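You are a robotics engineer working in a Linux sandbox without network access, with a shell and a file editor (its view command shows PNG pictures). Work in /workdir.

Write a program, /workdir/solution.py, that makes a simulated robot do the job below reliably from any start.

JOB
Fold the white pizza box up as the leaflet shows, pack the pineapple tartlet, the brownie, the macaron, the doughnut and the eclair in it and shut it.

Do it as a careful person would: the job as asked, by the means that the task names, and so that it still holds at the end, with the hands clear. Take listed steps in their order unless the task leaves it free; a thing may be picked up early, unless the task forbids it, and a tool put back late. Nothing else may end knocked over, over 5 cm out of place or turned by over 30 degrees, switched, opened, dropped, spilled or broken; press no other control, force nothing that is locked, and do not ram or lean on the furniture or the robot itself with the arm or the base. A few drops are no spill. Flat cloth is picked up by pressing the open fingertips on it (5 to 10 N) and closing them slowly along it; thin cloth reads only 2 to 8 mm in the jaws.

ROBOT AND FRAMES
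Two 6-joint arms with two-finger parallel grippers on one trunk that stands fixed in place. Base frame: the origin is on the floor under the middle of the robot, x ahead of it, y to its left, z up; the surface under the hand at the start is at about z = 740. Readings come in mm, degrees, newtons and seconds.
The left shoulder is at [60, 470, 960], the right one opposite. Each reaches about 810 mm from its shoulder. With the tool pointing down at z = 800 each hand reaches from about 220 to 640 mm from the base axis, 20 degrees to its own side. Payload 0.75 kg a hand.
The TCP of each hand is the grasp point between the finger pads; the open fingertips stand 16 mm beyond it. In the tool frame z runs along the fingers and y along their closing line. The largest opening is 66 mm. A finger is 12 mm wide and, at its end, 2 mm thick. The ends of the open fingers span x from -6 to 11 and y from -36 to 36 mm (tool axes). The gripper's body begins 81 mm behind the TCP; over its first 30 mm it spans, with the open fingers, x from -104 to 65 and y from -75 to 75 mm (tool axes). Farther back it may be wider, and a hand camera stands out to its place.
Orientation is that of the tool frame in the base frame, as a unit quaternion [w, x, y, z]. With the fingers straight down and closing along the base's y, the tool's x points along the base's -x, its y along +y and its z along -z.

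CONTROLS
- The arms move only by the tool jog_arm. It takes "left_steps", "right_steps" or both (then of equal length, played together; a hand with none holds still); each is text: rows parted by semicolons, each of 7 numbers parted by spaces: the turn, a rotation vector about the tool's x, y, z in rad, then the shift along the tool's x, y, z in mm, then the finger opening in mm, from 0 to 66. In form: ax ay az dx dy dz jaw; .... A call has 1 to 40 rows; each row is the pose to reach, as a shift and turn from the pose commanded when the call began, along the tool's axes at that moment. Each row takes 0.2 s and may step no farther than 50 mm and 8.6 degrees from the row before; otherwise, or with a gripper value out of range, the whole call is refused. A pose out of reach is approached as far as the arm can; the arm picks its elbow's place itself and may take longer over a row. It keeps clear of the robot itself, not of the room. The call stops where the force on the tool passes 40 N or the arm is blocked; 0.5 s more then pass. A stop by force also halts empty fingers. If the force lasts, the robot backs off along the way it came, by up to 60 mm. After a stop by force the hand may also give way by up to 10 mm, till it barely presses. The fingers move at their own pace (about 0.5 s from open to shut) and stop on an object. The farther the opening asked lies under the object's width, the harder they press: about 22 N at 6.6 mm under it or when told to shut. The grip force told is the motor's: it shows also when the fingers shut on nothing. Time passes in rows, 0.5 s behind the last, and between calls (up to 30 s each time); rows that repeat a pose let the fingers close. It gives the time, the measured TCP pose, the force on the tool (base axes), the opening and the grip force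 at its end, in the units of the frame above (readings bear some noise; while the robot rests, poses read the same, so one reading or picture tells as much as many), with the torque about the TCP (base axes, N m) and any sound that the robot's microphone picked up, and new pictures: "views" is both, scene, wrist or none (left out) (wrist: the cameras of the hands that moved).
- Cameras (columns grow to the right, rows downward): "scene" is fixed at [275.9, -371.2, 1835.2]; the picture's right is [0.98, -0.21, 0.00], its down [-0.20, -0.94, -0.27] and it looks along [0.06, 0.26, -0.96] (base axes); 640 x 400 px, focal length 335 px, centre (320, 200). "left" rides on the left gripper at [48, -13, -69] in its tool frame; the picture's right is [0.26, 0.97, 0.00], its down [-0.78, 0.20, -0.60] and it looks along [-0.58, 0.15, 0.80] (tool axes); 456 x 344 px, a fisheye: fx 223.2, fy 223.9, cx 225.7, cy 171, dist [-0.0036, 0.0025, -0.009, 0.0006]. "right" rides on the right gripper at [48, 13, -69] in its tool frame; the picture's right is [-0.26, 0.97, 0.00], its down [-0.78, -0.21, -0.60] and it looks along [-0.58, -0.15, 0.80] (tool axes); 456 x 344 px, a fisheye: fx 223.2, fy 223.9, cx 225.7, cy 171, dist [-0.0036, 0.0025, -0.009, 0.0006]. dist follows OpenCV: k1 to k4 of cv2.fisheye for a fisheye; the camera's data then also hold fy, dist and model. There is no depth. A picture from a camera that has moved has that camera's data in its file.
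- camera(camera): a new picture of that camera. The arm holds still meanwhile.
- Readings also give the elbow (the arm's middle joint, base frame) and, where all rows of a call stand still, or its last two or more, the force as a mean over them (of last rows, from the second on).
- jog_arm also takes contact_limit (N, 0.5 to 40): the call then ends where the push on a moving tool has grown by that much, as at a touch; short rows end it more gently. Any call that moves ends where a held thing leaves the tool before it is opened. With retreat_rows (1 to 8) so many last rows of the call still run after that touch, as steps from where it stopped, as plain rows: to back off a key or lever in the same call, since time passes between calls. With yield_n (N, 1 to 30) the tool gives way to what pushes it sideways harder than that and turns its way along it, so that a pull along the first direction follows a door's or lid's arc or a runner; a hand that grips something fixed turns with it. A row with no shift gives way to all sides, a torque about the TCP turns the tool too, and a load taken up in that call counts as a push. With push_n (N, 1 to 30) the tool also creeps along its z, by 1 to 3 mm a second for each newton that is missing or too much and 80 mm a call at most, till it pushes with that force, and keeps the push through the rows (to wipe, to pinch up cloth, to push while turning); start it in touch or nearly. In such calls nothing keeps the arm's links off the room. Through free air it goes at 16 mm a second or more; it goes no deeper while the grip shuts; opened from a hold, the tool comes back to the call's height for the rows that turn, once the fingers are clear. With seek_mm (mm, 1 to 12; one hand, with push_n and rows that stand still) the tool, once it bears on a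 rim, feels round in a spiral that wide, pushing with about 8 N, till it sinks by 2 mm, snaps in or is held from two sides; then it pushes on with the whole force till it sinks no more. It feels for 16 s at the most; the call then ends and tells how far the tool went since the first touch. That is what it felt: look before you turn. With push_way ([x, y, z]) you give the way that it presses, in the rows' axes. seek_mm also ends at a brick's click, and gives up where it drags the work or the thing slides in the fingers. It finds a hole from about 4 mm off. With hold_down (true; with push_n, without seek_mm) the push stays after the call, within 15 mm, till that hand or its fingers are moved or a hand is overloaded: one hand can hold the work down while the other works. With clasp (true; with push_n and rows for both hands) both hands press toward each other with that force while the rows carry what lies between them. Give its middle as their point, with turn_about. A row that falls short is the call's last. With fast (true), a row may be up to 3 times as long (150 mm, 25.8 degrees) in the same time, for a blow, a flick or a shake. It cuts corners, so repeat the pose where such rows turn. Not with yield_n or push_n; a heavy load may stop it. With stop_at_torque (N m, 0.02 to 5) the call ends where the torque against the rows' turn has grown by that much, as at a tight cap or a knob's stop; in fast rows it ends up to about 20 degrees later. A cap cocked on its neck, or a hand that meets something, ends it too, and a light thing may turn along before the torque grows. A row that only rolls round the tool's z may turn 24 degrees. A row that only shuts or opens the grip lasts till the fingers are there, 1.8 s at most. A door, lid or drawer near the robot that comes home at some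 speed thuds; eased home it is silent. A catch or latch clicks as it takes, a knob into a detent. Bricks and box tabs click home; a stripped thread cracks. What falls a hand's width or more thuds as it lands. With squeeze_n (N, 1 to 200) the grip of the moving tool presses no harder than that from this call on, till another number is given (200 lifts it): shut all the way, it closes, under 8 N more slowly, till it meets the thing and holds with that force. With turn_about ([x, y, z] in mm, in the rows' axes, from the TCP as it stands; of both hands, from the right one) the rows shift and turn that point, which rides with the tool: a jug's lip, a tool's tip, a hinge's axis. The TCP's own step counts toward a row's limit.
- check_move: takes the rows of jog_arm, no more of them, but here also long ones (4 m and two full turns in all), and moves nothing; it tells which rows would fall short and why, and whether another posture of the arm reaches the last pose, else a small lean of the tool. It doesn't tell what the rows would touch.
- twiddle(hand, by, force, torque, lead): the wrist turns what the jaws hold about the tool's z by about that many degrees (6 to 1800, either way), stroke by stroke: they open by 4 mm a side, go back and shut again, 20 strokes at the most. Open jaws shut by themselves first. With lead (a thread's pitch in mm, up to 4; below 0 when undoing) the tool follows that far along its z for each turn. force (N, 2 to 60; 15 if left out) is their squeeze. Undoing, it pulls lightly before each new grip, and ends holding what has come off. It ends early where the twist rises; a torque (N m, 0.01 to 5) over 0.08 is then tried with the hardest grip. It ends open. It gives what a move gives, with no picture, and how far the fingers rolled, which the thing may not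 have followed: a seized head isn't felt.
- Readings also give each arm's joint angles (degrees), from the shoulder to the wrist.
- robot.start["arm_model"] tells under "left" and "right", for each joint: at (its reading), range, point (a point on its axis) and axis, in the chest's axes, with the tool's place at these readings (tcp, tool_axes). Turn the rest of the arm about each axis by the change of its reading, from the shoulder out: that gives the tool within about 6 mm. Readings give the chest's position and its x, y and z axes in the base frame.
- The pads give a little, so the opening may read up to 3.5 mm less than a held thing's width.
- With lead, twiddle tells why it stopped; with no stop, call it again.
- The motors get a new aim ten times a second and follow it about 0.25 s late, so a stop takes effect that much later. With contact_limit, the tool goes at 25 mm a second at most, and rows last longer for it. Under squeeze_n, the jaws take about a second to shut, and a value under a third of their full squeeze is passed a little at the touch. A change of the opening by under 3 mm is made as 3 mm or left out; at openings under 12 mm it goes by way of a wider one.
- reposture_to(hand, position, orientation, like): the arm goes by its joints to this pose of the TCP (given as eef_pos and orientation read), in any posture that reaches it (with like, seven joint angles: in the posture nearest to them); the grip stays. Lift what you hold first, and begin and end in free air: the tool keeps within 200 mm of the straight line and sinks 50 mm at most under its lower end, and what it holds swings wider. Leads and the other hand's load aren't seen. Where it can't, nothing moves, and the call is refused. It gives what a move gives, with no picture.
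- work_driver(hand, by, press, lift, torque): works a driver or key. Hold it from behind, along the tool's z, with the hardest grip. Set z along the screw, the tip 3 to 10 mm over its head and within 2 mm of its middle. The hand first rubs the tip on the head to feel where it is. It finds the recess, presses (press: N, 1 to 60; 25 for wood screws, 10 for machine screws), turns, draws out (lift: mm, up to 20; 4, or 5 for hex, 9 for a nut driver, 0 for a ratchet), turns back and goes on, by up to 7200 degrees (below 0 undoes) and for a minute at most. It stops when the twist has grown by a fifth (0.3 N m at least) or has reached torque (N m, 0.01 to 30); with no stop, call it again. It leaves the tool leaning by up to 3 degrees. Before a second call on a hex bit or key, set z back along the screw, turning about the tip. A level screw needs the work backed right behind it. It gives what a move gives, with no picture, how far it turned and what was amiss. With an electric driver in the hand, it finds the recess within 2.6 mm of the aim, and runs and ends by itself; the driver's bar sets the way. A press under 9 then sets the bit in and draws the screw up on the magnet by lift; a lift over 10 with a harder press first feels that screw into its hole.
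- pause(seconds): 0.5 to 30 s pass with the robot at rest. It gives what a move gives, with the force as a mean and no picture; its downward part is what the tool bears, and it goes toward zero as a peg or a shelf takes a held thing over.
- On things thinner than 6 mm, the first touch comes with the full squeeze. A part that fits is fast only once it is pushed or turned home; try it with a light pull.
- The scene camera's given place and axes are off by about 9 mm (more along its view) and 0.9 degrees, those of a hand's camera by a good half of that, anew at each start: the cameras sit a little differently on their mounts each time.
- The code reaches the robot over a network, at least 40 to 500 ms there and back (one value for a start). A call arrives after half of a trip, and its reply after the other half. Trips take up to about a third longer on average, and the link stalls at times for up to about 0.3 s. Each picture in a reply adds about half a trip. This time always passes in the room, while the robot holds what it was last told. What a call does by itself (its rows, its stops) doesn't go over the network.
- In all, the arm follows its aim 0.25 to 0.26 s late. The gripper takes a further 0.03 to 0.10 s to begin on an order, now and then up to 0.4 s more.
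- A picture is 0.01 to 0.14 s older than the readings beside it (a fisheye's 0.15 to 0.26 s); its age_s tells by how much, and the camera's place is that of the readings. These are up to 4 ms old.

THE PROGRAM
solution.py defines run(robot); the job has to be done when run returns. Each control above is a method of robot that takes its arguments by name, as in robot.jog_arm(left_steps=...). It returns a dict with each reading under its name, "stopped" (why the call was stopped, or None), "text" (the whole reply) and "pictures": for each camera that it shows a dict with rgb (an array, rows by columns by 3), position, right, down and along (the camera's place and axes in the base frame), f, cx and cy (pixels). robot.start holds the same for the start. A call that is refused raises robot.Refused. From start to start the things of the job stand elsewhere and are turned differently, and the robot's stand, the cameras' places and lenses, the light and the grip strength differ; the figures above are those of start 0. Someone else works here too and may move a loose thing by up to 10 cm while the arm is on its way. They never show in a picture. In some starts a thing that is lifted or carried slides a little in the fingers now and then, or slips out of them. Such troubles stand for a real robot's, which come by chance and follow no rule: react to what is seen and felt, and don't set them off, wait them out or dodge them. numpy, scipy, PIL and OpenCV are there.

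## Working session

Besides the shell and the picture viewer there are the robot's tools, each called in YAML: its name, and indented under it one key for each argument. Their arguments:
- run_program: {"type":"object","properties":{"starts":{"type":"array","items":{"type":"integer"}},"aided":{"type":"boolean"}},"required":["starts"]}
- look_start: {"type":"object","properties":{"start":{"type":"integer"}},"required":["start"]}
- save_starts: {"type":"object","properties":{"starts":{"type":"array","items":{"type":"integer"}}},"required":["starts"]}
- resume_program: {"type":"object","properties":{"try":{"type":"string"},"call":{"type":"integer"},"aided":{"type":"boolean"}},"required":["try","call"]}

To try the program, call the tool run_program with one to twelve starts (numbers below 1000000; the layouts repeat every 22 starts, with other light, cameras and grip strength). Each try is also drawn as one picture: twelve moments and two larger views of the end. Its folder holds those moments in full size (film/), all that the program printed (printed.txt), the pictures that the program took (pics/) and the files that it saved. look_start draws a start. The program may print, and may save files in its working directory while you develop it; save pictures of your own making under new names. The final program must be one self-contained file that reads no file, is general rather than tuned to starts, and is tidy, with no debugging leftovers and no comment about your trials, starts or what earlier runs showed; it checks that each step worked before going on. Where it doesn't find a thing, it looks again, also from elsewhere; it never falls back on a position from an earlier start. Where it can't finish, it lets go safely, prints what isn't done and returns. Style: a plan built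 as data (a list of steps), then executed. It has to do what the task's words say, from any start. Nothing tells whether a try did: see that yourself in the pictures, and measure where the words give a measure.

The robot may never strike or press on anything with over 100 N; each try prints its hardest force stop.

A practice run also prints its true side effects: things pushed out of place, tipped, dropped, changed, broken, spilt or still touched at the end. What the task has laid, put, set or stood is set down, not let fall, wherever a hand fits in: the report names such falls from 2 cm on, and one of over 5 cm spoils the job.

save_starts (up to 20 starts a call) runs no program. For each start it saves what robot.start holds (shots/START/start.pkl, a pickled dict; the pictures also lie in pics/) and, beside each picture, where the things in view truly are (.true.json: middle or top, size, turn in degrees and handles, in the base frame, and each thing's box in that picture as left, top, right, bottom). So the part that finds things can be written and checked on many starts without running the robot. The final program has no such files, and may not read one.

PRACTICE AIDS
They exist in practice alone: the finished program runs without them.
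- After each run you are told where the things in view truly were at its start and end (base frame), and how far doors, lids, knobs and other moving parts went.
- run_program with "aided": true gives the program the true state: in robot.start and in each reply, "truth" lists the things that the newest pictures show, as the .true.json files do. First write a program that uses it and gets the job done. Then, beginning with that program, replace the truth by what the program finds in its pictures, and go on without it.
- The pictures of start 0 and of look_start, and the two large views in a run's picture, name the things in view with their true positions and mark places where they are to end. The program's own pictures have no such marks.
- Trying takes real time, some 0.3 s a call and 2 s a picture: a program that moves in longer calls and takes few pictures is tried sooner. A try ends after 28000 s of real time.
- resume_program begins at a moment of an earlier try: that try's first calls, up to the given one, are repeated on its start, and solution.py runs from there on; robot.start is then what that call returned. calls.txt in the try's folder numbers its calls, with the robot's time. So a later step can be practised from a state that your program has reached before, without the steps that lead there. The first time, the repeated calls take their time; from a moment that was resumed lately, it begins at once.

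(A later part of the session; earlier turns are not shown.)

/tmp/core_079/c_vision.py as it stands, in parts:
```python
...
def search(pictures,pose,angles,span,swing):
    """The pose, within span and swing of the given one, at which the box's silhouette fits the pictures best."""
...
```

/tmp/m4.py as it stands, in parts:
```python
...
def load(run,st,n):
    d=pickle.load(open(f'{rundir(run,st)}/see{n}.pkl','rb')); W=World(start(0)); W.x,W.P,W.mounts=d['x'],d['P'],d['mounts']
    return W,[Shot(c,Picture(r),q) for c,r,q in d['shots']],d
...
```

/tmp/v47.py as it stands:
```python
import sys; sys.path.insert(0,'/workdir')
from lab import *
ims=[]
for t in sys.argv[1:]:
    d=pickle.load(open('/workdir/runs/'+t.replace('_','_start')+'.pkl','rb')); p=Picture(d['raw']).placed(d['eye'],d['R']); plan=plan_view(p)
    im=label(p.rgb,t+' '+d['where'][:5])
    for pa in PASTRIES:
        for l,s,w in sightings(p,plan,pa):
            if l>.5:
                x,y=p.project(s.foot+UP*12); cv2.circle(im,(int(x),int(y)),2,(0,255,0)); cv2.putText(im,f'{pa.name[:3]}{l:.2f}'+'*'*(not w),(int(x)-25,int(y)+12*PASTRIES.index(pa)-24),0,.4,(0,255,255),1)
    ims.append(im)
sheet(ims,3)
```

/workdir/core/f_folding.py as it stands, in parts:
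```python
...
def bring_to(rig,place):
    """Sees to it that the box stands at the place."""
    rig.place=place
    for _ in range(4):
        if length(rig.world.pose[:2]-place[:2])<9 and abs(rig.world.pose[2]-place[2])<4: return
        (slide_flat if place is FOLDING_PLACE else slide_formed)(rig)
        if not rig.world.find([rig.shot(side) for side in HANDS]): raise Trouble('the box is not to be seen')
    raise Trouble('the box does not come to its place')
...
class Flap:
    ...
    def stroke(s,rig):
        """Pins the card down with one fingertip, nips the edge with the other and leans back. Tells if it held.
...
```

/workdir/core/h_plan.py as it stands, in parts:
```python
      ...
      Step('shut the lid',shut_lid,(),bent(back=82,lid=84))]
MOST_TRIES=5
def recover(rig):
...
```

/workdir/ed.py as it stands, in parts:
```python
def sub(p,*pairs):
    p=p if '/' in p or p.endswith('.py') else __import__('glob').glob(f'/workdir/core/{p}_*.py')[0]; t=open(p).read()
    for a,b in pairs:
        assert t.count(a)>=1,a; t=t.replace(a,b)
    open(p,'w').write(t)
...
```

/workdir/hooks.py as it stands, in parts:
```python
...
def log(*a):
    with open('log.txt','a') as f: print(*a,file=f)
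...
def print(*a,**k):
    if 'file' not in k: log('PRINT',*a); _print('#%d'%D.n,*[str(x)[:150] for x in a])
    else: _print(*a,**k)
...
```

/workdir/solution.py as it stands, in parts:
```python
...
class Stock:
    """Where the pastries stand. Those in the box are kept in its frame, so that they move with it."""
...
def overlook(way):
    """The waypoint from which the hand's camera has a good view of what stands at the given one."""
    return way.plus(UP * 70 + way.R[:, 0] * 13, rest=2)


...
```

```bash
cd /workdir; sed -n '/STEP fold up the back wall/,$p' runs/084_start26/log.txt | grep -v "let_go\|park\|sync\|release\|PRINT" | cut -c1-150 | head -130
```

```text
== STEP fold up the back wall with the lid at call 192
#195 t440 slide_formed:1172 |l -2,106,86 off -2,3,-1 w66/66 F -11,16,1
  see 197 l+r 119 0.79 m85 [412.6 -84.3   0.8] err [ 2.6 -0.3 -0.2] top=87~2(81) inner=92~2(98) 0.1s
#198 t443 slide_formed:1175 |l -1,102,18 off -1,-1,1 w32/32 F 4,-4,5
#199 t446 slide_formed:1176 |l -2,104,14 off -2,1,-3 w9/10 F -1,2,4 P410,-82,1 top=82
#200 t448 slide_formed:1179 |l 0,102,19 off 0,-1,2 w9/10 F 12,-12,-6 P416,12,0
#201 t451 slide_formed:1180 |l 0,104,88 off 0,1,1 w66/66 F -2,2,-7 P416,13,0 inner=98
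  see 203 l+r 158 0.76 m112 [417.   11.4   0.2] err [ 1.  -1.6  0.2] top=87~2(82) inner=92~2(98) 0.1s
#204 t453 hold:1087 |l -4,39,70 off -4,4,-4 w66/66 F -12,11,2
  see 206 l+r 185 0.72 m116 [417.6  11.3   0.2] err [ 1.6 -1.7  0.2] top=87~2(82) inner=92~2(98) 0.1s
#207 t458 hold:1091 |l 0,36,2 off 0,1,-2 w0/0 F 3,-3,20
#208 t462 approach:1249 |r -2,-353,28 off -2,0,0 w66/66 F 3,1,5
  see 209 r 31 0.81 m25 [416.4  13.4   0.1] err [0.4 0.4 0.1] top=87~2(82) inner=92~2(98) 0.0s
#210 t465 stroke:1272 |r -2,-357,1 off -2,-5,-2 w57/57 F 4,-4,21 P415,13,0
#211 t468 stroke:1275 |r -2,-358,1 off -2,-6,-1 w45/52 F -1,-8,23
#212 t470 stroke:1280 |r -2,-357,1 off -2,-5,-1 w45/44 F -9,-15,21 lip=7
#213 t473 stroke:1281 |r -2,-357,2 off -2,-5,-2 w43/44 F -7,-15,18 lip=38
#214 t476 stroke:1286 |r 1,-353,29 off 1,0,1 w66/66 F 9,4,-4 lip=13
  see 215 r 31 0.83 m26 [415.4  13.9   0.2] err [0.4 0.9 0.2] top=87~2(82) inner=92~2(98) 0.1s
#216 t481 fold_back:1541 |r 1,-387,20 off 1,-2,0 w22/22 F 7,-4,-8 lid=3 lip=17
#217 t484 fold_back:1544 |r 0,-382,20 off 0,3,0 w3/3 F -8,6,3 lip=34
#218 t488 fold_back:1548 |r -1,-218,257 off -1,-3,-7 w2/3 F -10,-6,-9 P414,11,0 lid=9 lip=3
#219 t492 fold_back:1549 |r 1,-42,272 off 1,0,-1 w40/40 F -15,-16,-7 back=90 lid=16 lip=15
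#220 t497 fold_back:1551 |r 3,-425,102 off 3,-1,4 w40/40 F -4,1,-4
  see 223 l+r 145 0.71 m82 [414.8  10.6  -0.1] err [ 0.8 -0.4 -0.1] top=87~2(82) inner=92~2(98) 0.3s
== STEP fold the near wing of the lid at call 223
#225 t509 hold:1087 |l 37,-106,76 off -1,0,1 w66/66 F -13,19,2 back=24
  see 227 l+r 181 0.71 m105 [415.7  11.2  -0.2] err [ 1.7 -0.8 -0.2] top=87~2(82) 0.1s
#228 t513 hold:1091 |l 38,-106,6 off 0,1,1 w66/66 F 9,-17,22 back=0
#229 t520 approach:1249 |r -90,-235,27 off -1,0,-1 w66/66 F 1,2,5
  see 230 r 39 0.84 m33 [415.   12.6  -0.1] err [ 1.   0.6 -0.1] top=87~2(82) inner=92~2(98) 0.0s
#231 t524 stroke:1272 |r -94,-234,3 off -6,1,0 w58/57 F -5,3,29
#232 t526 stroke:1275 |r -99,-238,3 off -11,-3,0 w34/52 F -12,-6,4 P416,14,1
#233 t530 stroke:1286 |r -88,-234,29 off 1,1,1 w65/66 F 7,6,-6
  see 234 r 38 0.84 m33 [416.7  14.8   1. ] err [ 0.7  0.8 -0. ] top=87~2(82) inner=92~2(98) 0.1s
#235 t533 stroke:1272 |r -94,-234,3 off -6,1,0 w57/57 F -7,0,27
#236 t535 stroke:1275 |r -94,-235,3 off -6,0,0 w54/52 F -19,-8,28
#237 t538 stroke:1280 |r -88,-238,2 off 0,-3,0 w51/53 F -14,-7,25 wingN=6
#238 t541 stroke:1281 |r -90,-239,3 off -2,-4,-1 w32/50 F -4,-2,10 wingN=0
#239 t545 stroke:1286 |r -88,-234,29 off 1,1,2 w65/66 F 7,6,-5
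  see 240 r 39 0.84 m33 [415.9  15.2   1.1] err [-0.1  1.2  0.1] top=87~2(82) inner=92~2(98) 0.1s
#241 t549 stroke:1272 |r -93,-235,3 off -5,0,0 w58/57 F -5,0,29
#242 t551 stroke:1275 |r -98,-239,4 off -10,-4,1 w39/52 F -10,-4,2 P416,15,1
#243 t552 stroke:1280 |r -97,-239,3 off -9,-4,0 w37/43 F 3,3,8 P417,16,2 STOP stopped in row 4 (right hand): the force on the tool passed its limit at
  see 255 l+r+s 438 0.79 m328 [419.7  17.    2.3] err [ 0.7 -0.   0.3] top=87~2(82) inner=92~2(98) 0.3s
== FAILED fold the near wing of the lid
== STEP fold the near wing of the lid at call 255
#256 t577 hold:1087 |l 38,-105,73 off 0,2,-3 w66/66 F -12,18,3
  see 258 l+r 174 0.79 m127 [420.1  15.6   2.5] err [ 1.1 -1.4  0.5] 0.1s
#259 t582 hold:1091 |l 37,-106,6 off -1,1,0 w66/66 F 8,-11,22
#260 t589 approach:1249 |r -89,-235,28 off 0,0,0 w65/66 F 1,3,4
  see 261 r 38 0.84 m34 [419.3  17.1   2.5] err [0.3 0.1 0.5] inner=91~2(98) 0.0s
#262 t592 stroke:1272 |r -94,-236,3 off -6,-1,0 w57/57 F -2,2,31
#263 t594 stroke:1275 |r -97,-238,5 off -9,-3,2 w39/52 F -5,-2,4 P420,18,3
#264 t597 stroke:1280 |r -98,-238,3 off -10,-3,0 w35/43 F 2,1,8 P421,19,3 wingN=2 STOP stopped in row 9 (right hand): the force on the tool passed its
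  see 276 l+r+s 449 0.80 m338 [424.   19.3   3.8] err [ 1.  -0.7 -0.2] top=86~2(82) inner=91~2(98) 0.3s
== FAILED fold the near wing of the lid
== STEP fold the near wing of the lid at call 276
#277 t622 slide_formed:1172 |l -1,104,87 off -1,1,0 w66/66 F -9,9,1
  see 279 l+r 162 0.78 m120 [423.5  18.4   3.9] err [ 0.5 -1.6 -0.1] top=86~2(82) inner=91~2(98) 0.1s
#280 t624 slide_formed:1175 |l -1,102,19 off -1,-1,2 w32/32 F 3,-4,3
#281 t627 slide_formed:1176 |l 0,104,17 off 0,0,0 w9/10 F 2,-2,7
#282 t628 slide_formed:1179 |l 0,104,17 off 0,1,0 w9/10 F -10,12,2 P417,14,1
#283 t631 slide_formed:1180 |l -1,101,90 off -1,-2,3 w66/66 F 0,0,-6
  see 285 l+r 158 0.76 m112 [417.5  12.5   0.9] err [ 0.5 -1.5 -0.1] top=86~2(82) inner=91~2(97) 0.1s
#286 t634 hold:1087 |l 37,-105,76 off -1,1,0 w66/66 F -12,18,3
  see 288 l+r 178 0.77 m124 [418.1  12.6   1. ] err [ 1.1 -1.4 -0. ] 0.1s
#289 t639 hold:1091 |l 38,-105,6 off 0,1,0 w66/66 F 7,-14,24
#290 t646 approach:1249 |r -91,-234,29 off -2,1,1 w64/66 F 2,1,4
  see 291 r 38 0.84 m34 [417.3  14.1   1.1] err [0.3 0.1 0.1] inner=91~2(97) 0.0s
#292 t650 stroke:1272 |r -94,-235,3 off -6,0,0 w58/57 F -5,3,29
#293 t652 stroke:1275 |r -96,-238,4 off -8,-3,1 w40/52 F -8,-2,3 P419,15,2
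#294 t655 stroke:1280 |r -96,-238,3 off -8,-3,0 w37/43 F 1,1,9 P419,16,2 wingN=4 STOP stopped in row 13 (right hand): the force on the tool passed its
  see 306 l+r+s 440 0.78 m325 [421.7  17.7   2.6] err [ 0.7 -0.3 -0.4] top=85~2(82) inner=90~2(97) 0.3s
== FAILED fold the near wing of the lid
== STEP fold the near wing of the lid at call 306
#307 t680 hold:1087 |l 37,-105,75 off -1,2,-1 w66/66 F -12,19,2
  see 309 l+r 176 0.79 m126 [421.5  16.7   2.8] err [ 0.5 -1.3 -0.2] 0.0s
#310 t684 hold:1091 |l 37,-106,6 off -1,0,0 w66/66 F 2,-5,22
#311 t692 approach:1249 |r -89,-235,29 off 0,0,1 w66/66 F 2,2,5
  see 312 r 38 0.84 m33 [421.   18.1   2.8] err [ 0.   0.1 -0.2] inner=90~2(97) 0.0s
#313 t695 stroke:1272 |r -92,-236,3 off -4,-1,0 w57/57 F 0,2,31
#314 t697 stroke:1275 |r -99,-238,4 off -11,-3,1 w34/52 F -8,-3,2 P422,19,4
#315 t701 stroke:1286 |r -89,-234,30 off 0,1,2 w65/66 F 7,6,-5 P423,19,4
  see 316 r 37 0.84 m33 [422.8  20.    3.7] err [-0.2  1.  -0.3] inner=90~2(97) 0.1s
#317 t704 stroke:1272 |r -94,-235,3 off -6,0,0 w58/57 F -3,3,28 P422,20,4
#318 t706 stroke:1275 |r -95,-236,4 off -7,-1,2 w42/52 F -8,-5,4 P423,20,4
#319 t708 stroke:1280 |r -97,-236,3 off -9,-1,0 w39/43 F 2,3,7 STOP stopped in row 7 (right hand): the force on the tool passed its limit at 40 N (the
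  see 331 l+r+s 443 0.79 m331 [426.4  21.7   4.8] err [ 0.4 -0.3 -0.2] top=85~2(82) inner=90~2(97) 0.3s
== FAILED fold the near wing of the lid
== STEP fold the near wing of the lid at call 331
#332 t734 slide_formed:1172 |l -1,104,86 off -1,1,-1 w66/66 F -9,11,2
  see 334 l+r 152 0.76 m104 [426.   20.8   4.8] err [-0.  -1.2 -0.2] inner=90~2(97) 0.1s
#335 t736 slide_formed:1175 |l -1,102,17 off -1,-1,0 w32/32 F 2,-2,4
#336 t739 slide_formed:1176 |l 0,102,16 off 0,-1,-1 w9/10 F 2,-1,6 P426,21,5
#337 t740 slide_formed:1179 |l -1,105,16 off -1,1,-1 w9/10 F -7,10,3 P416,15,1
#338 t744 slide_formed:1180 |l -1,103,89 off -1,-1,2 w66/66 F -1,2,-6
  see 340 l+r 150 0.76 m106 [416.4  13.2   0.9] err [ 0.4 -1.8 -0.1] inner=90~2(97) 0.1s
#341 t747 hold:1087 |l 36,-106,75 off -2,1,-1 w66/66 F -12,18,2
  see 343 l+r 176 0.78 m124 [416.6  13.1   1. ] err [ 0.6 -1.9 -0. ] 0.1s
#344 t751 hold:1091 |l 36,-106,6 off -2,0,0 w66/66 F 10,-17,23
#345 t759 approach:1249 |r -90,-234,25 off -1,1,-3 w65/66 F 2,3,4
  see 346 r 39 0.84 m34 [416.1  14.6   1.1] err [ 0.1 -0.4  0.1] inner=90~2(97) 0.0s
#347 t762 stroke:1272 |r -94,-235,3 off -6,0,0 w57/57 F -1,5,34
#348 t765 stroke:1275 |r -98,-237,4 off -10,-2,2 w36/52 F -7,-3,2 P418,16,2
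#349 t768 stroke:1280 |r -96,-238,3 off -8,-3,0 w36/43 F -19,-9,32 P418,17,2 wingN=6
#350 t771 stroke:1281 |r -96,-238,3 off -8,-3,-1 w29/43 F -12,-3,21 wingN=0
#351 t776 stroke:1286 |r -89,-234,30 off 0,1,2 w65/66 F 7,6,-5
  see 352 r 37 0.84 m34 [418.3  17.5   2.4] err [0.3 0.5 0.4] inner=90~2(97) 0.1s
#353 t780 stroke:1272 |r -92,-235,3 off -4,0,0 w57/57 F 1,2,30
#354 t782 stroke:1275 |r -98,-238,4 off -10,-3,1 w39/52 F -6,-1,3 P419,18,3
#355 t784 stroke:1280 |r -98,-238,3 off -10,-3,0 w37/43 F -1,0,6 P419,19,3 wingN=2 STOP stopped in row 7 (right hand): the force on the tool passed it
  see 367 l+r+s 442 0.79 m334 [422.7  19.5   3.7] err [ 0.7 -0.5 -0.3] inner=89~2(97) 0.4s
== FAILED fold the near wing of the lid
```

```bash
cd /workdir && sed -n '1,/Trouble/p' runs/084_start26/log.txt | cut -c1-190; echo; grep -B6 "STOP.*force" runs/084_start55/log.txt runs/084_start58/log.txt | cut -c18-170; grep glance runs/084_start46/log.txt | cut -c1-150
```

```text
== STEP find the box at call 0
#1 t1 sync:943 P383,-135,-29
#2 t2 sync:943
#6 t7 find_box:1127 |l -153,179,110 off 0,-1,0 w66/66 F 3,-4,4 |r 74,-212,112 off 1,-2,2 w66/66 F 10,2,-2
  see 8 l+r 232 0.81 m192 [ 381.7 -137.2  -30. ] err [-1.3 -2.2 -1. ] 0.1s
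#9 t13 find_box:1127 |l -47,202,90 off 0,1,0 w40/40 F -10,10,2 |r 127,-81,90 off 0,-1,0 w39/40 F -8,-2,3
  see 11 l+r 247 0.78 m181 [ 380.8 -136.7  -29.8] err [-2.2 -1.7 -0.8] 0.1s
#12 t19 find_box:1127 |l -109,132,78 off -1,1,-2 w65/66 F -8,14,0 |r 51,-148,82 off 0,0,2 w66/66 F 10,4,-4
  see 14 l+r 165 0.84 m137 [ 380.8 -136.8  -29.8] err [-2.2 -1.8 -0.8] 0.1s
== STEP fold up the far side wall at call 14
#15 t22 slide_flat:1154 |l -1,135,73 off -1,0,-2 w65/66 F -11,12,2
#16 t24 slide_flat:1154 |r -1,-201,76 off -1,-1,1 w66/66 F 8,4,-5
  see 18 l+r 178 0.84 m146 [ 380.5 -136.9  -29.6] err [-2.5 -1.9 -0.6] 0.1s
#19 t27 slide_flat:1157 |l 1,135,5 off 1,0,2 w13/14 F 8,-10,12 |r -1,-201,2 off -1,-1,-1 w14/14 F 4,1,13 P383,-136,-29
#20 t32 slide_flat:1160 |l 1,140,4 off 1,5,1 w13/14 F 6,-8,1 |r 0,-201,1 off 0,-1,-1 w14/14 F -10,-3,5 P391,-86,-13
#21 t34 slide_flat:1161 |l 1,143,77 off 0,3,1 w66/66 F -2,4,-6 |r 0,-201,75 off 0,0,1 w66/66 F 0,2,-7 P391,-85,-12
  see 23 l+r 157 0.85 m120 [391.  -86.3 -12.8] err [ 0.  -1.3 -0.8] 0.1s
#24 t36 slide_flat:1154 |l -2,135,74 off -2,0,-1 w66/66 F -11,11,2
#25 t38 slide_flat:1154 |r -1,-200,76 off -1,0,1 w66/66 F 10,5,-3
  see 27 l+r 197 0.84 m161 [390.8 -86.4 -12.8] err [-0.2 -1.4 -0.8] 0.1s
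#28 t41 slide_flat:1157 |l -2,136,3 off -2,1,1 w14/14 F 0,1,13 |r -2,-200,2 off -2,0,-1 w14/14 F 3,2,11 P392,-86,-13
#29 t44 slide_flat:1160 |l -5,135,4 off -5,0,1 w14/14 F 12,-11,2 |r 0,-203,2 off 0,-3,-1 w14/14 F -11,-3,5 P400,-87,-5
#30 t47 slide_flat:1161 |l -4,136,77 off 1,1,1 w66/66 F -2,2,-8 |r 1,-202,74 off 1,1,1 w66/66 F 0,-1,-7
  see 32 l+r 170 0.85 m135 [400.5 -87.7  -5.5] err [ 0.5 -0.7 -0.5] 0.1s
#33 t48 slide_flat:1154 |l 1,137,74 off 1,2,-1 w66/66 F -10,11,1
#34 t50 slide_flat:1154 |r 0,-198,76 off 0,2,1 w66/66 F 10,4,-4
  see 36 l+r 186 0.85 m151 [400.2 -87.7  -5.5] err [ 0.2 -0.7 -0.5] 0.0s
#37 t53 slide_flat:1157 |l 0,137,3 off 0,2,0 w14/14 F 1,0,16 |r -3,-200,2 off -3,0,-1 w14/14 F 3,2,12
#38 t56 slide_flat:1160 |l 1,137,3 off 1,2,1 w14/14 F 11,-6,15 |r -2,-201,1 off -2,-1,-1 w14/14 F -14,-4,11 P403,-88,-4
#39 t59 slide_flat:1161 |l 2,139,76 off 1,2,0 w66/66 F -2,2,-7 |r -1,-201,75 off 0,0,1 w66/66 F -1,0,-7
  see 41 l+r 173 0.84 m142 [403.7 -88.5  -4.3] err [ 0.7 -0.5 -0.3] 0.1s
#42 t60 slide_flat:1154 |l 0,135,74 off 0,0,-1 w66/66 F -7,9,2
#43 t62 slide_flat:1154 |r 1,-201,77 off 1,-1,2 w66/66 F 11,4,-3
  see 45 l+r 186 0.85 m150 [403.4 -88.5  -4.2] err [ 0.4 -0.5 -0.2] 0.1s
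#46 t65 slide_flat:1157 |l -2,134,3 off -2,-1,1 w14/14 F 2,-2,14 |r -2,-200,2 off -2,0,-1 w14/14 F -5,-3,13
#47 t68 slide_flat:1160 |l -2,135,3 off -2,0,0 w14/14 F 3,-2,13 |r -2,-201,2 off -2,-1,-1 w14/14 F -13,-4,8 P406,-86,-2
#48 t71 slide_flat:1161 |l -1,136,78 off 1,1,3 w66/66 F -2,1,-6 |r -1,-202,76 off 1,0,2 w66/66 F -1,-1,-7
  see 50 l+r 183 0.84 m146 [407.4 -87.2  -2.6] err [ 1.4 -1.2 -0.6] 0.1s
PRINT Trouble with "fold up the far side wall": the box does not come to its place

log.txt-  see 107 l 43 0.71 m25 [409.7 -85.7  -2.4] err [ 3.7 -2.7 -0.4] 0.0s
log.txt-== STEP fold up the front wall at call 107
log.txt-#108 t288 approach:1249 |l 22,158,29 off 0,1,1 w64/66 F 2,-2,5
log.txt-  see 109 l 19 0.81 m15 [409.8 -85.1  -1.9] err [ 3.8 -2.1  0.1] 0.0s
log.txt-#110 t292 stroke:1272 |l 22,160,4 off 0,4,1 w62/62 F 8,-8,27
log.txt-#111 t294 stroke:1275 |l 19,166,4 off -3,11,1 w46/57 F -2,9,5
log.txt:#112 t296 stroke:1280 |l 21,163,4 off -1,7,1 w49/48 F 2,-3,0 P407,-85,-2 STOP stopped in row 4 (left hand): the force on the tool passed its limi

log.txt-#183 t482 stroke:1280 |r -96,-238,3 off -8,-3,0 w36/43 F -20,-12,21 P414,16,1 wingN=6
log.txt-#184 t485 stroke:1281 |r -87,-239,3 off 1,-4,0 w34/43 F -9,-4,5 wingN=0
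log.txt-#185 t490 stroke:1286 |r -89,-234,29 off 0,1,1 w64/66 F 7,8,-6
log.txt-  see 186 r 34 0.83 m28 [414.2  16.    0.9] err [ 0.2  0.  -0.1] inner=92~2(97) 0.1s
log.txt-#187 t494 stroke:1272 |r -93,-235,3 off -5,0,0 w58/57 F -5,2,29
log.txt-#188 t496 stroke:1275 |r -97,-238,3 off -9,-3,0 w41/52 F -7,-2,3
log.txt:#189 t498 stroke:1280 |r -97,-238,3 off -9,-3,0 w38/43 F 3,3,7 P416,17,1 STOP stopped in row 6 (right hand): the force on the tool passed its lim
  glance 281 find_pastries:1848 pin 0.83 e1,0 | bro 0.86 e2,-2 0d | mac 0.97 e1,-1 | dou 0.74 e-2,-3 | ecl 0.94 e2,-2 0d
  glance 283 confirm:1821 pin 0.79 e1,-1 | (mac 0.53*) | (dou 0.42*)
  glance 285 confirm:1821 pin 0.76 e2,-2 | (bro 0.68*) | (ecl 0.79*)
  glance 292 confirm:1821 pin 0.80 e-1,1 in
  glance 294 confirm:1821 bro 0.82 e1,-2 -1d | (ecl 0.64)
  glance 296 confirm:1821 bro 0.73 e2,-1 -3d | (ecl 0.61)
  glance 303 confirm:1821 (pin 0.69*) | bro 0.84 e-2,-1 -1d in | (dou 0.26) | (ecl 0.62)
  glance 305 confirm:1821 mac 0.91 e2,-2 | dou 0.60 e-2,-3
  glance 307 confirm:1821 mac 0.86 e2,-2 | (dou 0.61*)
  glance 314 confirm:1821 bro 0.70 e-1,4 0d in | mac 0.77 e1,-1 in | (ecl 0.64*)
  glance 316 confirm:1821 dou 0.83 e0,-2
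  glance 318 confirm:1821 dou 0.68 e0,-2
  glance 325 confirm:1821 pin 0.64 e1,6 in | (bro 0.49*) | dou 0.81 e-3,-1 in | (ecl 0.48*)
  glance 327 confirm:1821 (pin 0.36*) | (bro 0.63*) | ecl 0.87 e3,-1 -1d
  glance 329 confirm:1821 ecl 0.88 e5,-1 -1d
  glance 336 confirm:1821 (bro 0.51) | (mac 0.72*) | (dou 0.71*) | ecl 0.90 e1,-1 -2d in
  glance 338 look_over:1972 (pin 0.45*) | (bro 0.69*) | (ecl 0.65*)
  glance 340 look_over:1972 (pin 0.36*) | (bro 0.67*) | mac 0.64 e0,-6 in | (dou 0.28*) | (ecl 0.80*)
  glance 344 look_over:1975 pin 0.84 e-1,0 in | bro 0.82 e-2,-1 -0d in | (mac 0.85*) | dou 0.77 e-3,-1 in | ecl 0.91 e0,-1 -2d in
  glance 346 confirm:1821 (pin 0.35) | bro 0.72 e-1,3 -1d in | mac 0.81 e1,-1 in | (dou 0.41*) | ecl 0.72 e0,13 9d in
```

```bash
cd /workdir && cat > /tmp/s1.py <<'E'
import sys,re,glob,numpy as np
def strokes(run):
    for f in sorted(glob.glob(f'/workdir/runs/{run}_start*/log.txt')):
        cur=None; step=''
        for l in open(f):
            if l.startswith('== STEP'): step=l[8:].split(' at call')[0]
            m=re.search(r'stroke:(\d+) \|(\w) \S+ off (\S+) w(\d+)/(\d+) F (\S+)(.*)',l)
            if m:
                if cur is None: cur=dict(start=f.split('start')[1].split('/')[0],step=step,rows=[],ang=0,stop=False)
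                cur['rows'].append((eval(m[3]),int(m[4]),np.array(eval(m[6])))); cur['stop']|='force on' in l
                for a in re.findall(r'(?:wing.|side.|lip|inner)=(-?\d+)',m[7]): cur['ang']=max(cur['ang'],int(a))
            elif cur: yield cur; cur=None
if __name__=='__main__':
    for run in sys.argv[2:]:
        S=[s for s in strokes(run) if len(s['rows'])>1]
        print(run,len(S),'strokes; nip rows with Fz<8 and no stop:',sum(s['rows'][1][2][2]<8 and not (s['stop'] and len(s['rows'])==2) for s in S))
        for s in S:
            if sys.argv[1] in s['step'] and s['rows'][0][1]>0: print(' ',s['start'],' | '.join(f"{o[0]},{o[1]} w{w} F{np.linalg.norm(F):.0f}/{F[2]}" for o,w,F in s['rows'][:4]),'->',s['ang'],'STOP'*s['stop'])
E
python /tmp/s1.py "near wing" 083; python /tmp/s1.py xx 084 078
```

```text
083 149 strokes; nip rows with Fz<8 and no stop: 0
  22 -4,0 w59 F24/24 | -3,0 w59 F28/20 | 3,-4 w54 F22/18 | -5,-5 w31 F9/4 -> 6 
  22 -2,-2 w60 F31/31 | -2,-1 w60 F33/24 | 3,-5 w54 F28/23 | -3,-6 w32 F10/8 -> 7 
  22 -4,-1 w58 F23/22 | -4,-1 w46 F23/22 | -4,-1 w46 F35/30 | -9,-1 w40 F32/26 -> 35 STOP
  22 -3,0 w56 F21/20 | -3,0 w47 F18/15 | -3,0 w47 F24/18 | -6,-1 w40 F25/14 -> 64 
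  25 -5,0 w57 F30/29 | -7,0 w45 F26/22 | -6,0 w44 F33/23 | -5,0 w43 F28/18 -> 37 
  25 -3,-1 w58 F25/24 | -3,-1 w46 F24/22 | -3,-1 w46 F26/19 | -5,-1 w40 F29/16 -> 67 
  26 -6,-1 w57 F34/34 | -7,-1 w54 F33/28 | -1,-4 w51 F28/22 | -3,-5 w33 F10/6 -> 6 
  26 -7,0 w58 F30/29 | -8,0 w48 F23/20 | -7,0 w43 F28/23 | -9,-1 w40 F31/23 -> 37 
  26 -3,0 w54 F23/23 | -3,0 w48 F23/20 | -2,-1 w47 F27/21 | -6,-2 w40 F27/16 -> 67 
  42 -6,0 w57 F29/28 | -6,0 w45 F20/17 | -5,0 w45 F30/22 | -5,0 w43 F24/16 -> 38 
  42 -3,0 w55 F24/23 | -4,0 w46 F22/18 | -4,0 w46 F26/19 | -6,0 w40 F26/14 -> 67 
  46 -6,0 w58 F30/29 | -6,0 w46 F28/24 | -5,0 w45 F32/22 | -5,0 w44 F28/18 -> 38 
  46 -3,0 w56 F23/23 | -3,0 w47 F21/18 | -2,0 w46 F28/21 | -6,-1 w40 F26/15 -> 67 
  53 -5,-1 w56 F24/23 | -5,-1 w46 F25/24 | -5,-1 w46 F25/18 | -5,0 w44 F22/14 -> 38 
  53 -3,-1 w55 F23/22 | -3,-1 w48 F21/18 | -3,-1 w47 F25/18 | -6,-2 w40 F24/13 -> 68 
  54 -5,-1 w56 F32/31 | -6,0 w45 F26/20 | -5,0 w45 F32/23 | -5,-1 w44 F28/17 -> 38 
  54 -4,-1 w55 F28/28 | -4,-1 w46 F25/20 | -4,0 w46 F30/21 | -6,-1 w40 F29/17 -> 68 
  55 -7,-1 w59 F34/32 | -5,-1 w59 F7/1 -> 0 STOP
  55 -6,-1 w59 F30/29 | -6,-1 w58 F39/30 | 2,-5 w54 F25/20 | 0,-5 w48 F21/15 -> 42 
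  55 -3,-1 w56 F28/28 | -3,0 w46 F21/20 | -3,0 w45 F28/21 | -6,-1 w39 F26/16 -> 70 
  56 -3,0 w57 F23/22 | -3,0 w47 F20/17 | -4,0 w47 F29/21 | -4,-3 w31 F13/6 -> 7 
  56 -4,-2 w56 F26/26 | -4,-2 w46 F24/22 | -4,-1 w46 F30/23 | -9,-1 w40 F31/22 -> 43 
  56 -2,-1 w55 F20/20 | -3,-1 w47 F18/15 | -3,-1 w46 F25/18 | -5,0 w39 F28/15 -> 71 
  57 -7,-1 w58 F31/31 | -7,-1 w53 F30/27 | -5,-2 w46 F32/24 | -4,-2 w44 F27/19 -> 38 
  57 -2,-1 w55 F25/24 | -3,-1 w47 F23/20 | -3,-1 w47 F27/20 | -6,-1 w40 F26/14 -> 67 
  58 -8,-2 w58 F32/31 | -8,-2 w56 F5/4 -> 0 STOP
  58 -5,-1 w57 F30/30 | -7,-1 w55 F36/30 | 1,-3 w52 F22/18 | -3,-5 w33 F9/6 -> 6 
  58 -6,1 w58 F31/30 | -7,0 w55 F33/28 | 2,-4 w53 F25/22 | -8,-4 w41 F23/18 -> 39 
  58 -3,-1 w57 F24/24 | -3,-1 w47 F21/18 | -3,-1 w46 F26/20 | -5,-2 w39 F24/14 -> 71 
  59 -5,-2 w61 F25/24 | -4,-2 w46 F24/23 | -5,-1 w46 F27/20 | -4,-1 w44 F27/17 -> 39 
  59 -4,-1 w55 F24/23 | -4,-1 w46 F24/22 | -4,0 w46 F27/20 | -5,0 w40 F25/14 -> 68 
084 56 strokes; nip rows with Fz<8 and no stop: 16
078 147 strokes; nip rows with Fz<8 and no stop: 0
```

```bash
cd /workdir && cp keep_core_083/f_folding.py core/f_folding.py && python - <<'E'
from ed import *
sub('h',("MOST_TRIES=5","MOST_TRIES=8"))
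sub('f',("    rig.place=place\n    for _ in range(4):","    rig.place=place\n    for _ in range(7):"))
E
diff -r keep_core_083 core | grep -c '^[<>]'; for r in 078 083 084; do for f in runs/${r}_start*/log.txt; do echo -n "$(grep -c 'slide_flat:11[0-9]* |l.*|r.*w66/66 F.*w66/66' $f)/$(grep 'slide_flat' $f | wc -l) "; done; echo; done; grep -h "glance" runs/084_start55/log.txt runs/084_start58/log.txt | sed 's/([a-z]* [0-9.]*\*\?)//g; s/| *|/|/g' | cut -c1-130; python build.py; grep -n "truth\|pickle\|open(" solution.py | head
```

```text
59
0/10 0/25 0/5 0/5 0/5 0/10 0/25 0/10 0/15 0/10 0/15 0/5 
0/15 0/10 0/15 0/5 0/5 0/10 0/5 0/5 0/10 0/15 0/10 0/15 
0/25 0/10 0/5 0/10 
  glance 262 find_pastries:1848 pin 0.85 e2,-1 | bro 0.95 e1,-3 0d | mac 0.94 e2,-3 | dou 0.68 e2,-6 | ecl 0.60 e-1,0 4d
  glance 264 confirm:1821 pin 0.81 e1,0 | mac 0.81 e2,1 | 
  glance 266 confirm:1821 pin 0.71 e1,-1 | 
  glance 273 confirm:1821 pin 0.81 e-1,1 in
  glance 275 confirm:1821  | bro 0.85 e2,-2 1d | 
  glance 277 confirm:1821 bro 0.78 e3,-2 1d | 
  glance 284 confirm:1821  | bro 0.84 e0,0 -1d in | 
  glance 286 confirm:1821  | mac 0.92 e2,-3 | ecl 0.92 e3,-1 1d
  glance 288 confirm:1821  | mac 0.88 e3,-3 | 
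  glance 295 confirm:1821 bro 0.73 e0,5 2d in | mac 0.84 e0,0 in | 
  glance 297 confirm:1821 
  glance 299 find_pastries:1848  | mac 0.64 e-1,-7 in | dou 0.64 e1,-5 | ecl 0.89 e0,-2 1d
  glance 301 confirm:1821 dou 0.76 e2,-5
  glance 303 confirm:1821 dou 0.57 e2,-5
  glance 310 confirm:1821 pin 0.71 e1,1 in | dou 0.84 e0,-3 in | 
  glance 312 confirm:1821 ecl 0.91 e4,-1 -1d
  glance 314 confirm:1821 ecl 0.89 e4,-1 -0d
  glance 321 confirm:1821  | ecl 0.80 e0,-1 -2d in
  glance 323 look_over:1972  | 
  glance 325 look_over:1972 mac 0.63 e-1,-6 in
  glance 329 look_over:1975 pin 0.85 e-1,0 in | bro 0.90 e-2,-1 -0d in | dou 0.78 e-1,-3 in | ecl 0.75 e-2,0 -2d in
  glance 331 confirm:1821  | bro 0.76 e-1,4 1d in | mac 0.87 e0,0 in | ecl 0.71 e-1,6 1d in
  glance 294 find_pastries:1848 pin 0.83 e-3,5 | mac 0.97 e-2,1 | dou 0.66 e-2,1 | ecl 0.95 e-1,1 -0d
  glance 296 find_pastries:1848 pin 0.86 e-2,3 | bro 0.93 e0,2 1d | mac 0.98 e-2,1 | 
  glance 298 confirm:1821 pin 0.79 e-2,3 | bro 0.72 e1,0 4d | 
  glance 300 confirm:1821 pin 0.76 e-2,2 | bro 0.67 e7,2 7d | 
  glance 303 confirm:1821 pin 0.76 e-2,2 |  | 
  glance 305 confirm:1821 pin 0.70 e-2,2 | 
  glance 312 confirm:1821 pin 0.81 e0,2 in
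  glance 314 confirm:1821  | bro 0.86 e-1,2 1d |  | 
  glance 316 confirm:1821 bro 0.78 e-1,2 0d | 
  glance 323 confirm:1821  | bro 0.83 e-1,2 -1d in | 
  glance 325 confirm:1821  | mac 0.92 e-2,0 | 
  glance 327 confirm:1821  | mac 0.87 e-1,-1 | 
  glance 334 confirm:1821 bro 0.72 e-1,6 2d in | mac 0.81 e-1,2 in | 
  glance 336 confirm:1821  | dou 0.80 e-2,0 | ecl 0.69 e-2,10 -17d
  glance 338 confirm:1821  | dou 0.71 e-2,0 | 
  glance 345 confirm:1821 pin 0.73 e1,2 in | dou 0.82 e0,0 in | 
  glance 347 confirm:1821  | ecl 0.92 e-2,-1 -1d
  glance 349 confirm:1821  | ecl 0.90 e-2,-1 -0d
  glance 356 confirm:1821  | mac 0.78 e0,1 in | ecl 0.88 e0,1 -1d in
  glance 358 look_over:1972  | 
  glance 360 look_over:1972  | mac 0.64 e-3,0 in | 
  glance 364 look_over:1975 pin 0.85 e-1,3 in | bro 0.90 e-2,1 1d in | dou 0.72 e-1,1 in | ecl 0.71 e-1,2 -1d in
  glance 366 confirm:1821  | bro 0.74 e-2,6 1d in | mac 0.83 e0,1 in | ecl 0.71 e-1,11 6d in
2072 lines; long: []
```

```bash
cd /workdir && grep -B3 -A2 "glance 297" runs/084_start55/log.txt | cut -c1-170; grep -A6 "glance 300" runs/084_start58/log.txt | cut -c1-170; python /tmp/v47.py 084_55/gl297 084_55/gl301 084_58/gl300 084_58/gl303 084_46/gl303 084_46/gl344
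```

```text
  glance 295 confirm:1821 bro 0.73 e0,5 2d in | mac 0.84 e0,0 in | (ecl 0.62*)
== STEP pack the doughnut at call 295
#296 t789 pick_up:1898 |l 95,263,80 off 0,0,1 w66/66 F -8,3,2
  glance 297 confirm:1821 (dou 0.75*)
#298 t794 find_pastries:1847 |l -14,280,260 off 0,1,0 w66/66 F 13,-6,1
  glance 299 find_pastries:1848 (pin 0.34) | (bro 0.68) | mac 0.64 e-1,-7 in | dou 0.64 e1,-5 | ecl 0.89 e0,-2 1d
  glance 300 confirm:1821 pin 0.76 e-2,2 | bro 0.67 e7,2 7d | (ecl 0.64)
#301 t794 pick_up:1910 |l 16,221,91 off -1,1,1 w66/66 F -3,1,-7
#302 t796 pick_up:1898 |l 29,260,79 off -1,0,0 w66/66 F 4,-2,5
  glance 303 confirm:1821 pin 0.76 e-2,2 | (bro 0.68*) | (mac 0.87*) | (ecl 0.64*)
#304 t799 pick_up:1902 |l 29,248,39 off 0,1,0 w66/66 F -7,3,3
  glance 305 confirm:1821 pin 0.70 e-2,2 | (mac 0.75*)
#306 t802 pick_up:1905 |l 29,248,12 off 0,0,1 w66/66 F 4,-1,4
```

View /workdir/v/a.png

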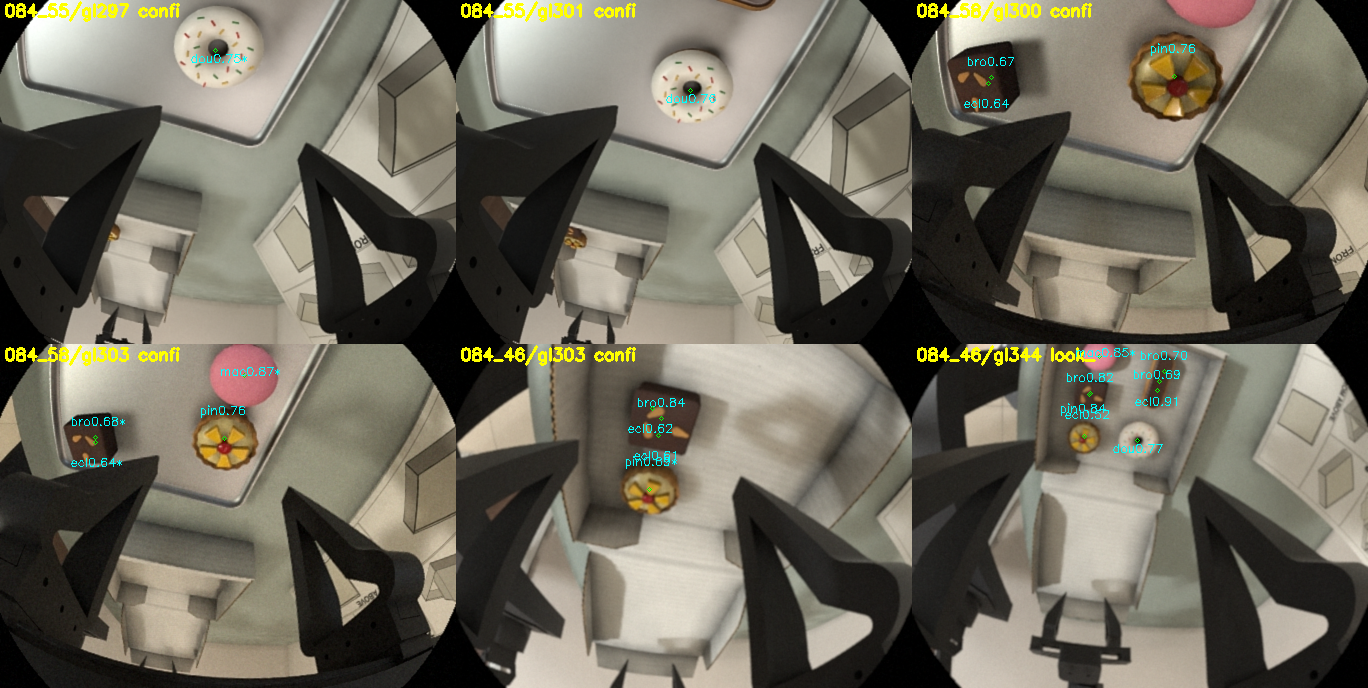

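```bash
cd /workdir && python - <<'E'
import pickle,glob,numpy as np
for run,n in (('084_start55','doughnut'),('084_start58','pineapple tartlet')):
    out=[]
    for f in sorted(glob.glob(f'runs/{run}/gl*.pkl')):
        d=pickle.load(open(f,'rb'))
        if n in d['things']: out.append((f[-7:-4],[round(x) for x in d['things'][n]['centre'][:2]]))
    print(run,n,out[:8])
E
grep "^#2\(8[5-9]\|9[0-6]\)" runs/084_start55/log.txt | cut -c1-90
```

```text
084_start55 doughnut [('262', [513, 264]), ('264', [513, 264]), ('266', [513, 264]), ('273', [513, 264]), ('275', [513, 264]), ('277', [513, 264]), ('284', [513, 264]), ('286', [513, 264])]
084_start58 pineapple tartlet [('294', [432, 231]), ('296', [432, 231]), ('298', [432, 231]), ('300', [445, 259]), ('303', [445, 259]), ('305', [445, 259]), ('312', [372, -43]), ('314', [372, -43])]
#285 t766 pick_up:1898 |l 10,264,79 off 0,-1,0 w60/60 F 12,-6,-5
#287 t769 pick_up:1902 |l 17,250,40 off 0,1,0 w60/60 F -8,5,5
#289 t771 pick_up:1905 |l 17,249,12 off 0,0,1 w60/60 F 3,-1,6
#290 t775 pick_up:1906 |l 15,249,10 off -2,0,-1 w41/42 F 0,1,6
#291 t777 put_in:1940 |l -41,162,44 off -1,1,0 w41/42 F -10,8,2
#293 t781 put_in:1946 |l -41,62,9 off -1,2,1 w41/42 F -2,3,6
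#294 t785 put_in:1949 |l -40,74,77 off 0,1,1 w66/66 F 9,-11,-6
#296 t789 pick_up:1898 |l 95,263,80 off 0,0,1 w66/66 F -8,3,2
```

```bash
cd /workdir && python - <<'E'
import pickle,glob,numpy as np
for f in sorted(glob.glob('runs/084_start55/gl*.pkl'))[7:14]:
    d=pickle.load(open(f,'rb')); n='doughnut'
    print(f[-7:-4],[round(x) for x in d['things'][n]['centre'][:2]] if n in d['things'] else None,d['known'][n][0].round() if n in d['known'] else None)
E
python build.py && cp solution.py keep_solution_085.py && timeout 300 python dry.py 11 10 | tail -n 2; python -m pyflakes solution.py 2>&1 | head; sed -n '/^class Stock/,/^TRAY_VIEWS/p' solution.py
```

```text
286 [513, 264] [518. 257. 744.]
288 [496, 289] [518. 257. 744.]
295 [496, 289] [518. 257. 744.]
297 [496, 289] [518. 257. 744.]
299 [496, 289] None
301 [496, 289] [500. 282. 744.]
303 [496, 289] [501. 282. 744.]
2072 lines; long: []
The box is folded, packed and shut.
11 time 750 calls 214 pics 106 cpu 11
python3.13: No module named pyflakes
class Stock:
    """Where the pastries stand. Those in the box are kept in its frame, so that they move with it."""

    def __init__(self, rig):
        self.rig, self.loose, self.packed = rig, {}, {}
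        self.carried, self.searches = set(), 0

    @property
    def stands(self):
        return {**self.loose, **{pastry: Stand(self.rig.at(*foot), turn + self.rig.world.pose[2])
                                 for pastry, (foot, turn) in self.packed.items()}}

    def near(self, stand, within):
        return {pastry for pastry, (foot, _) in self.stands.items() if length(stand.foot - foot) < within}

    def inside(self, pastry, stand):
        return np.abs(self.rig.local(stand.foot)[:2]).max() < 106 - pastry.width / 2

    def forget(self, pastry):
        self.loose.pop(pastry, None)
        self.packed.pop(pastry, None)

    def note(self, pastry, stand):
        """Notes where a pastry stands, and so that no other does."""
        for other in {pastry} | self.near(stand, 25):
            self.forget(other)
        if self.inside(pastry, stand):
            self.packed[pastry] = Stand(self.rig.local(stand.foot), stand.turn - self.rig.world.pose[2])
        else:
            self.loose[pastry] = stand

    def credit(self, pastry, stand):
        """What a sighting's likeness gains by agreeing with what is known, or loses by going against it."""
        if pastry in self.near(stand, 16):
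            return 0.2
        if self.inside(pastry, stand) and pastry not in self.carried:
            return -1
        return -0.15 if pastry in self.packed or self.near(stand, 32) - {pastry} else 0

    def glance(self):
        """Notes the pastries that the left camera sees clearly, and tells where. A spot goes to its best match."""
        picture = self.rig.world.view(self.rig.shot('left'))
        plan, options, taken, seen = plan_view(picture), [], [], {}
        for pastry in PASTRIES:
            for likeness, stand, whole in sightings(picture, plan, pastry):
                credit = self.credit(pastry, stand)
                options.append((likeness + credit / 2, pastry, stand, whole and likeness + credit > pastry.least))
        for _, pastry, stand, clear in sorted(options, key=lambda option: -option[0]):
            if pastry not in seen and all((length(stand.foot - other) > 32 for other in taken)):
                taken.append(stand.foot)
                if clear:
                    seen[pastry] = stand.foot
                    self.note(pastry, stand)
        return seen

    def confirm(self, pastry, within):
        """Tells whether the pastry is seen where it was; forgets where it was if it is not seen at all."""
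        before, now = self.stands[pastry].foot, self.glance().get(pastry)
        if now is None:
            self.forget(pastry)
        return now is not None and length(now - before) < within


TRAY_VIEWS = [Way((410, y, 1000), aimed(-90, 0), WIDEST, rest=2) for y in (390, 290, 190)]
```

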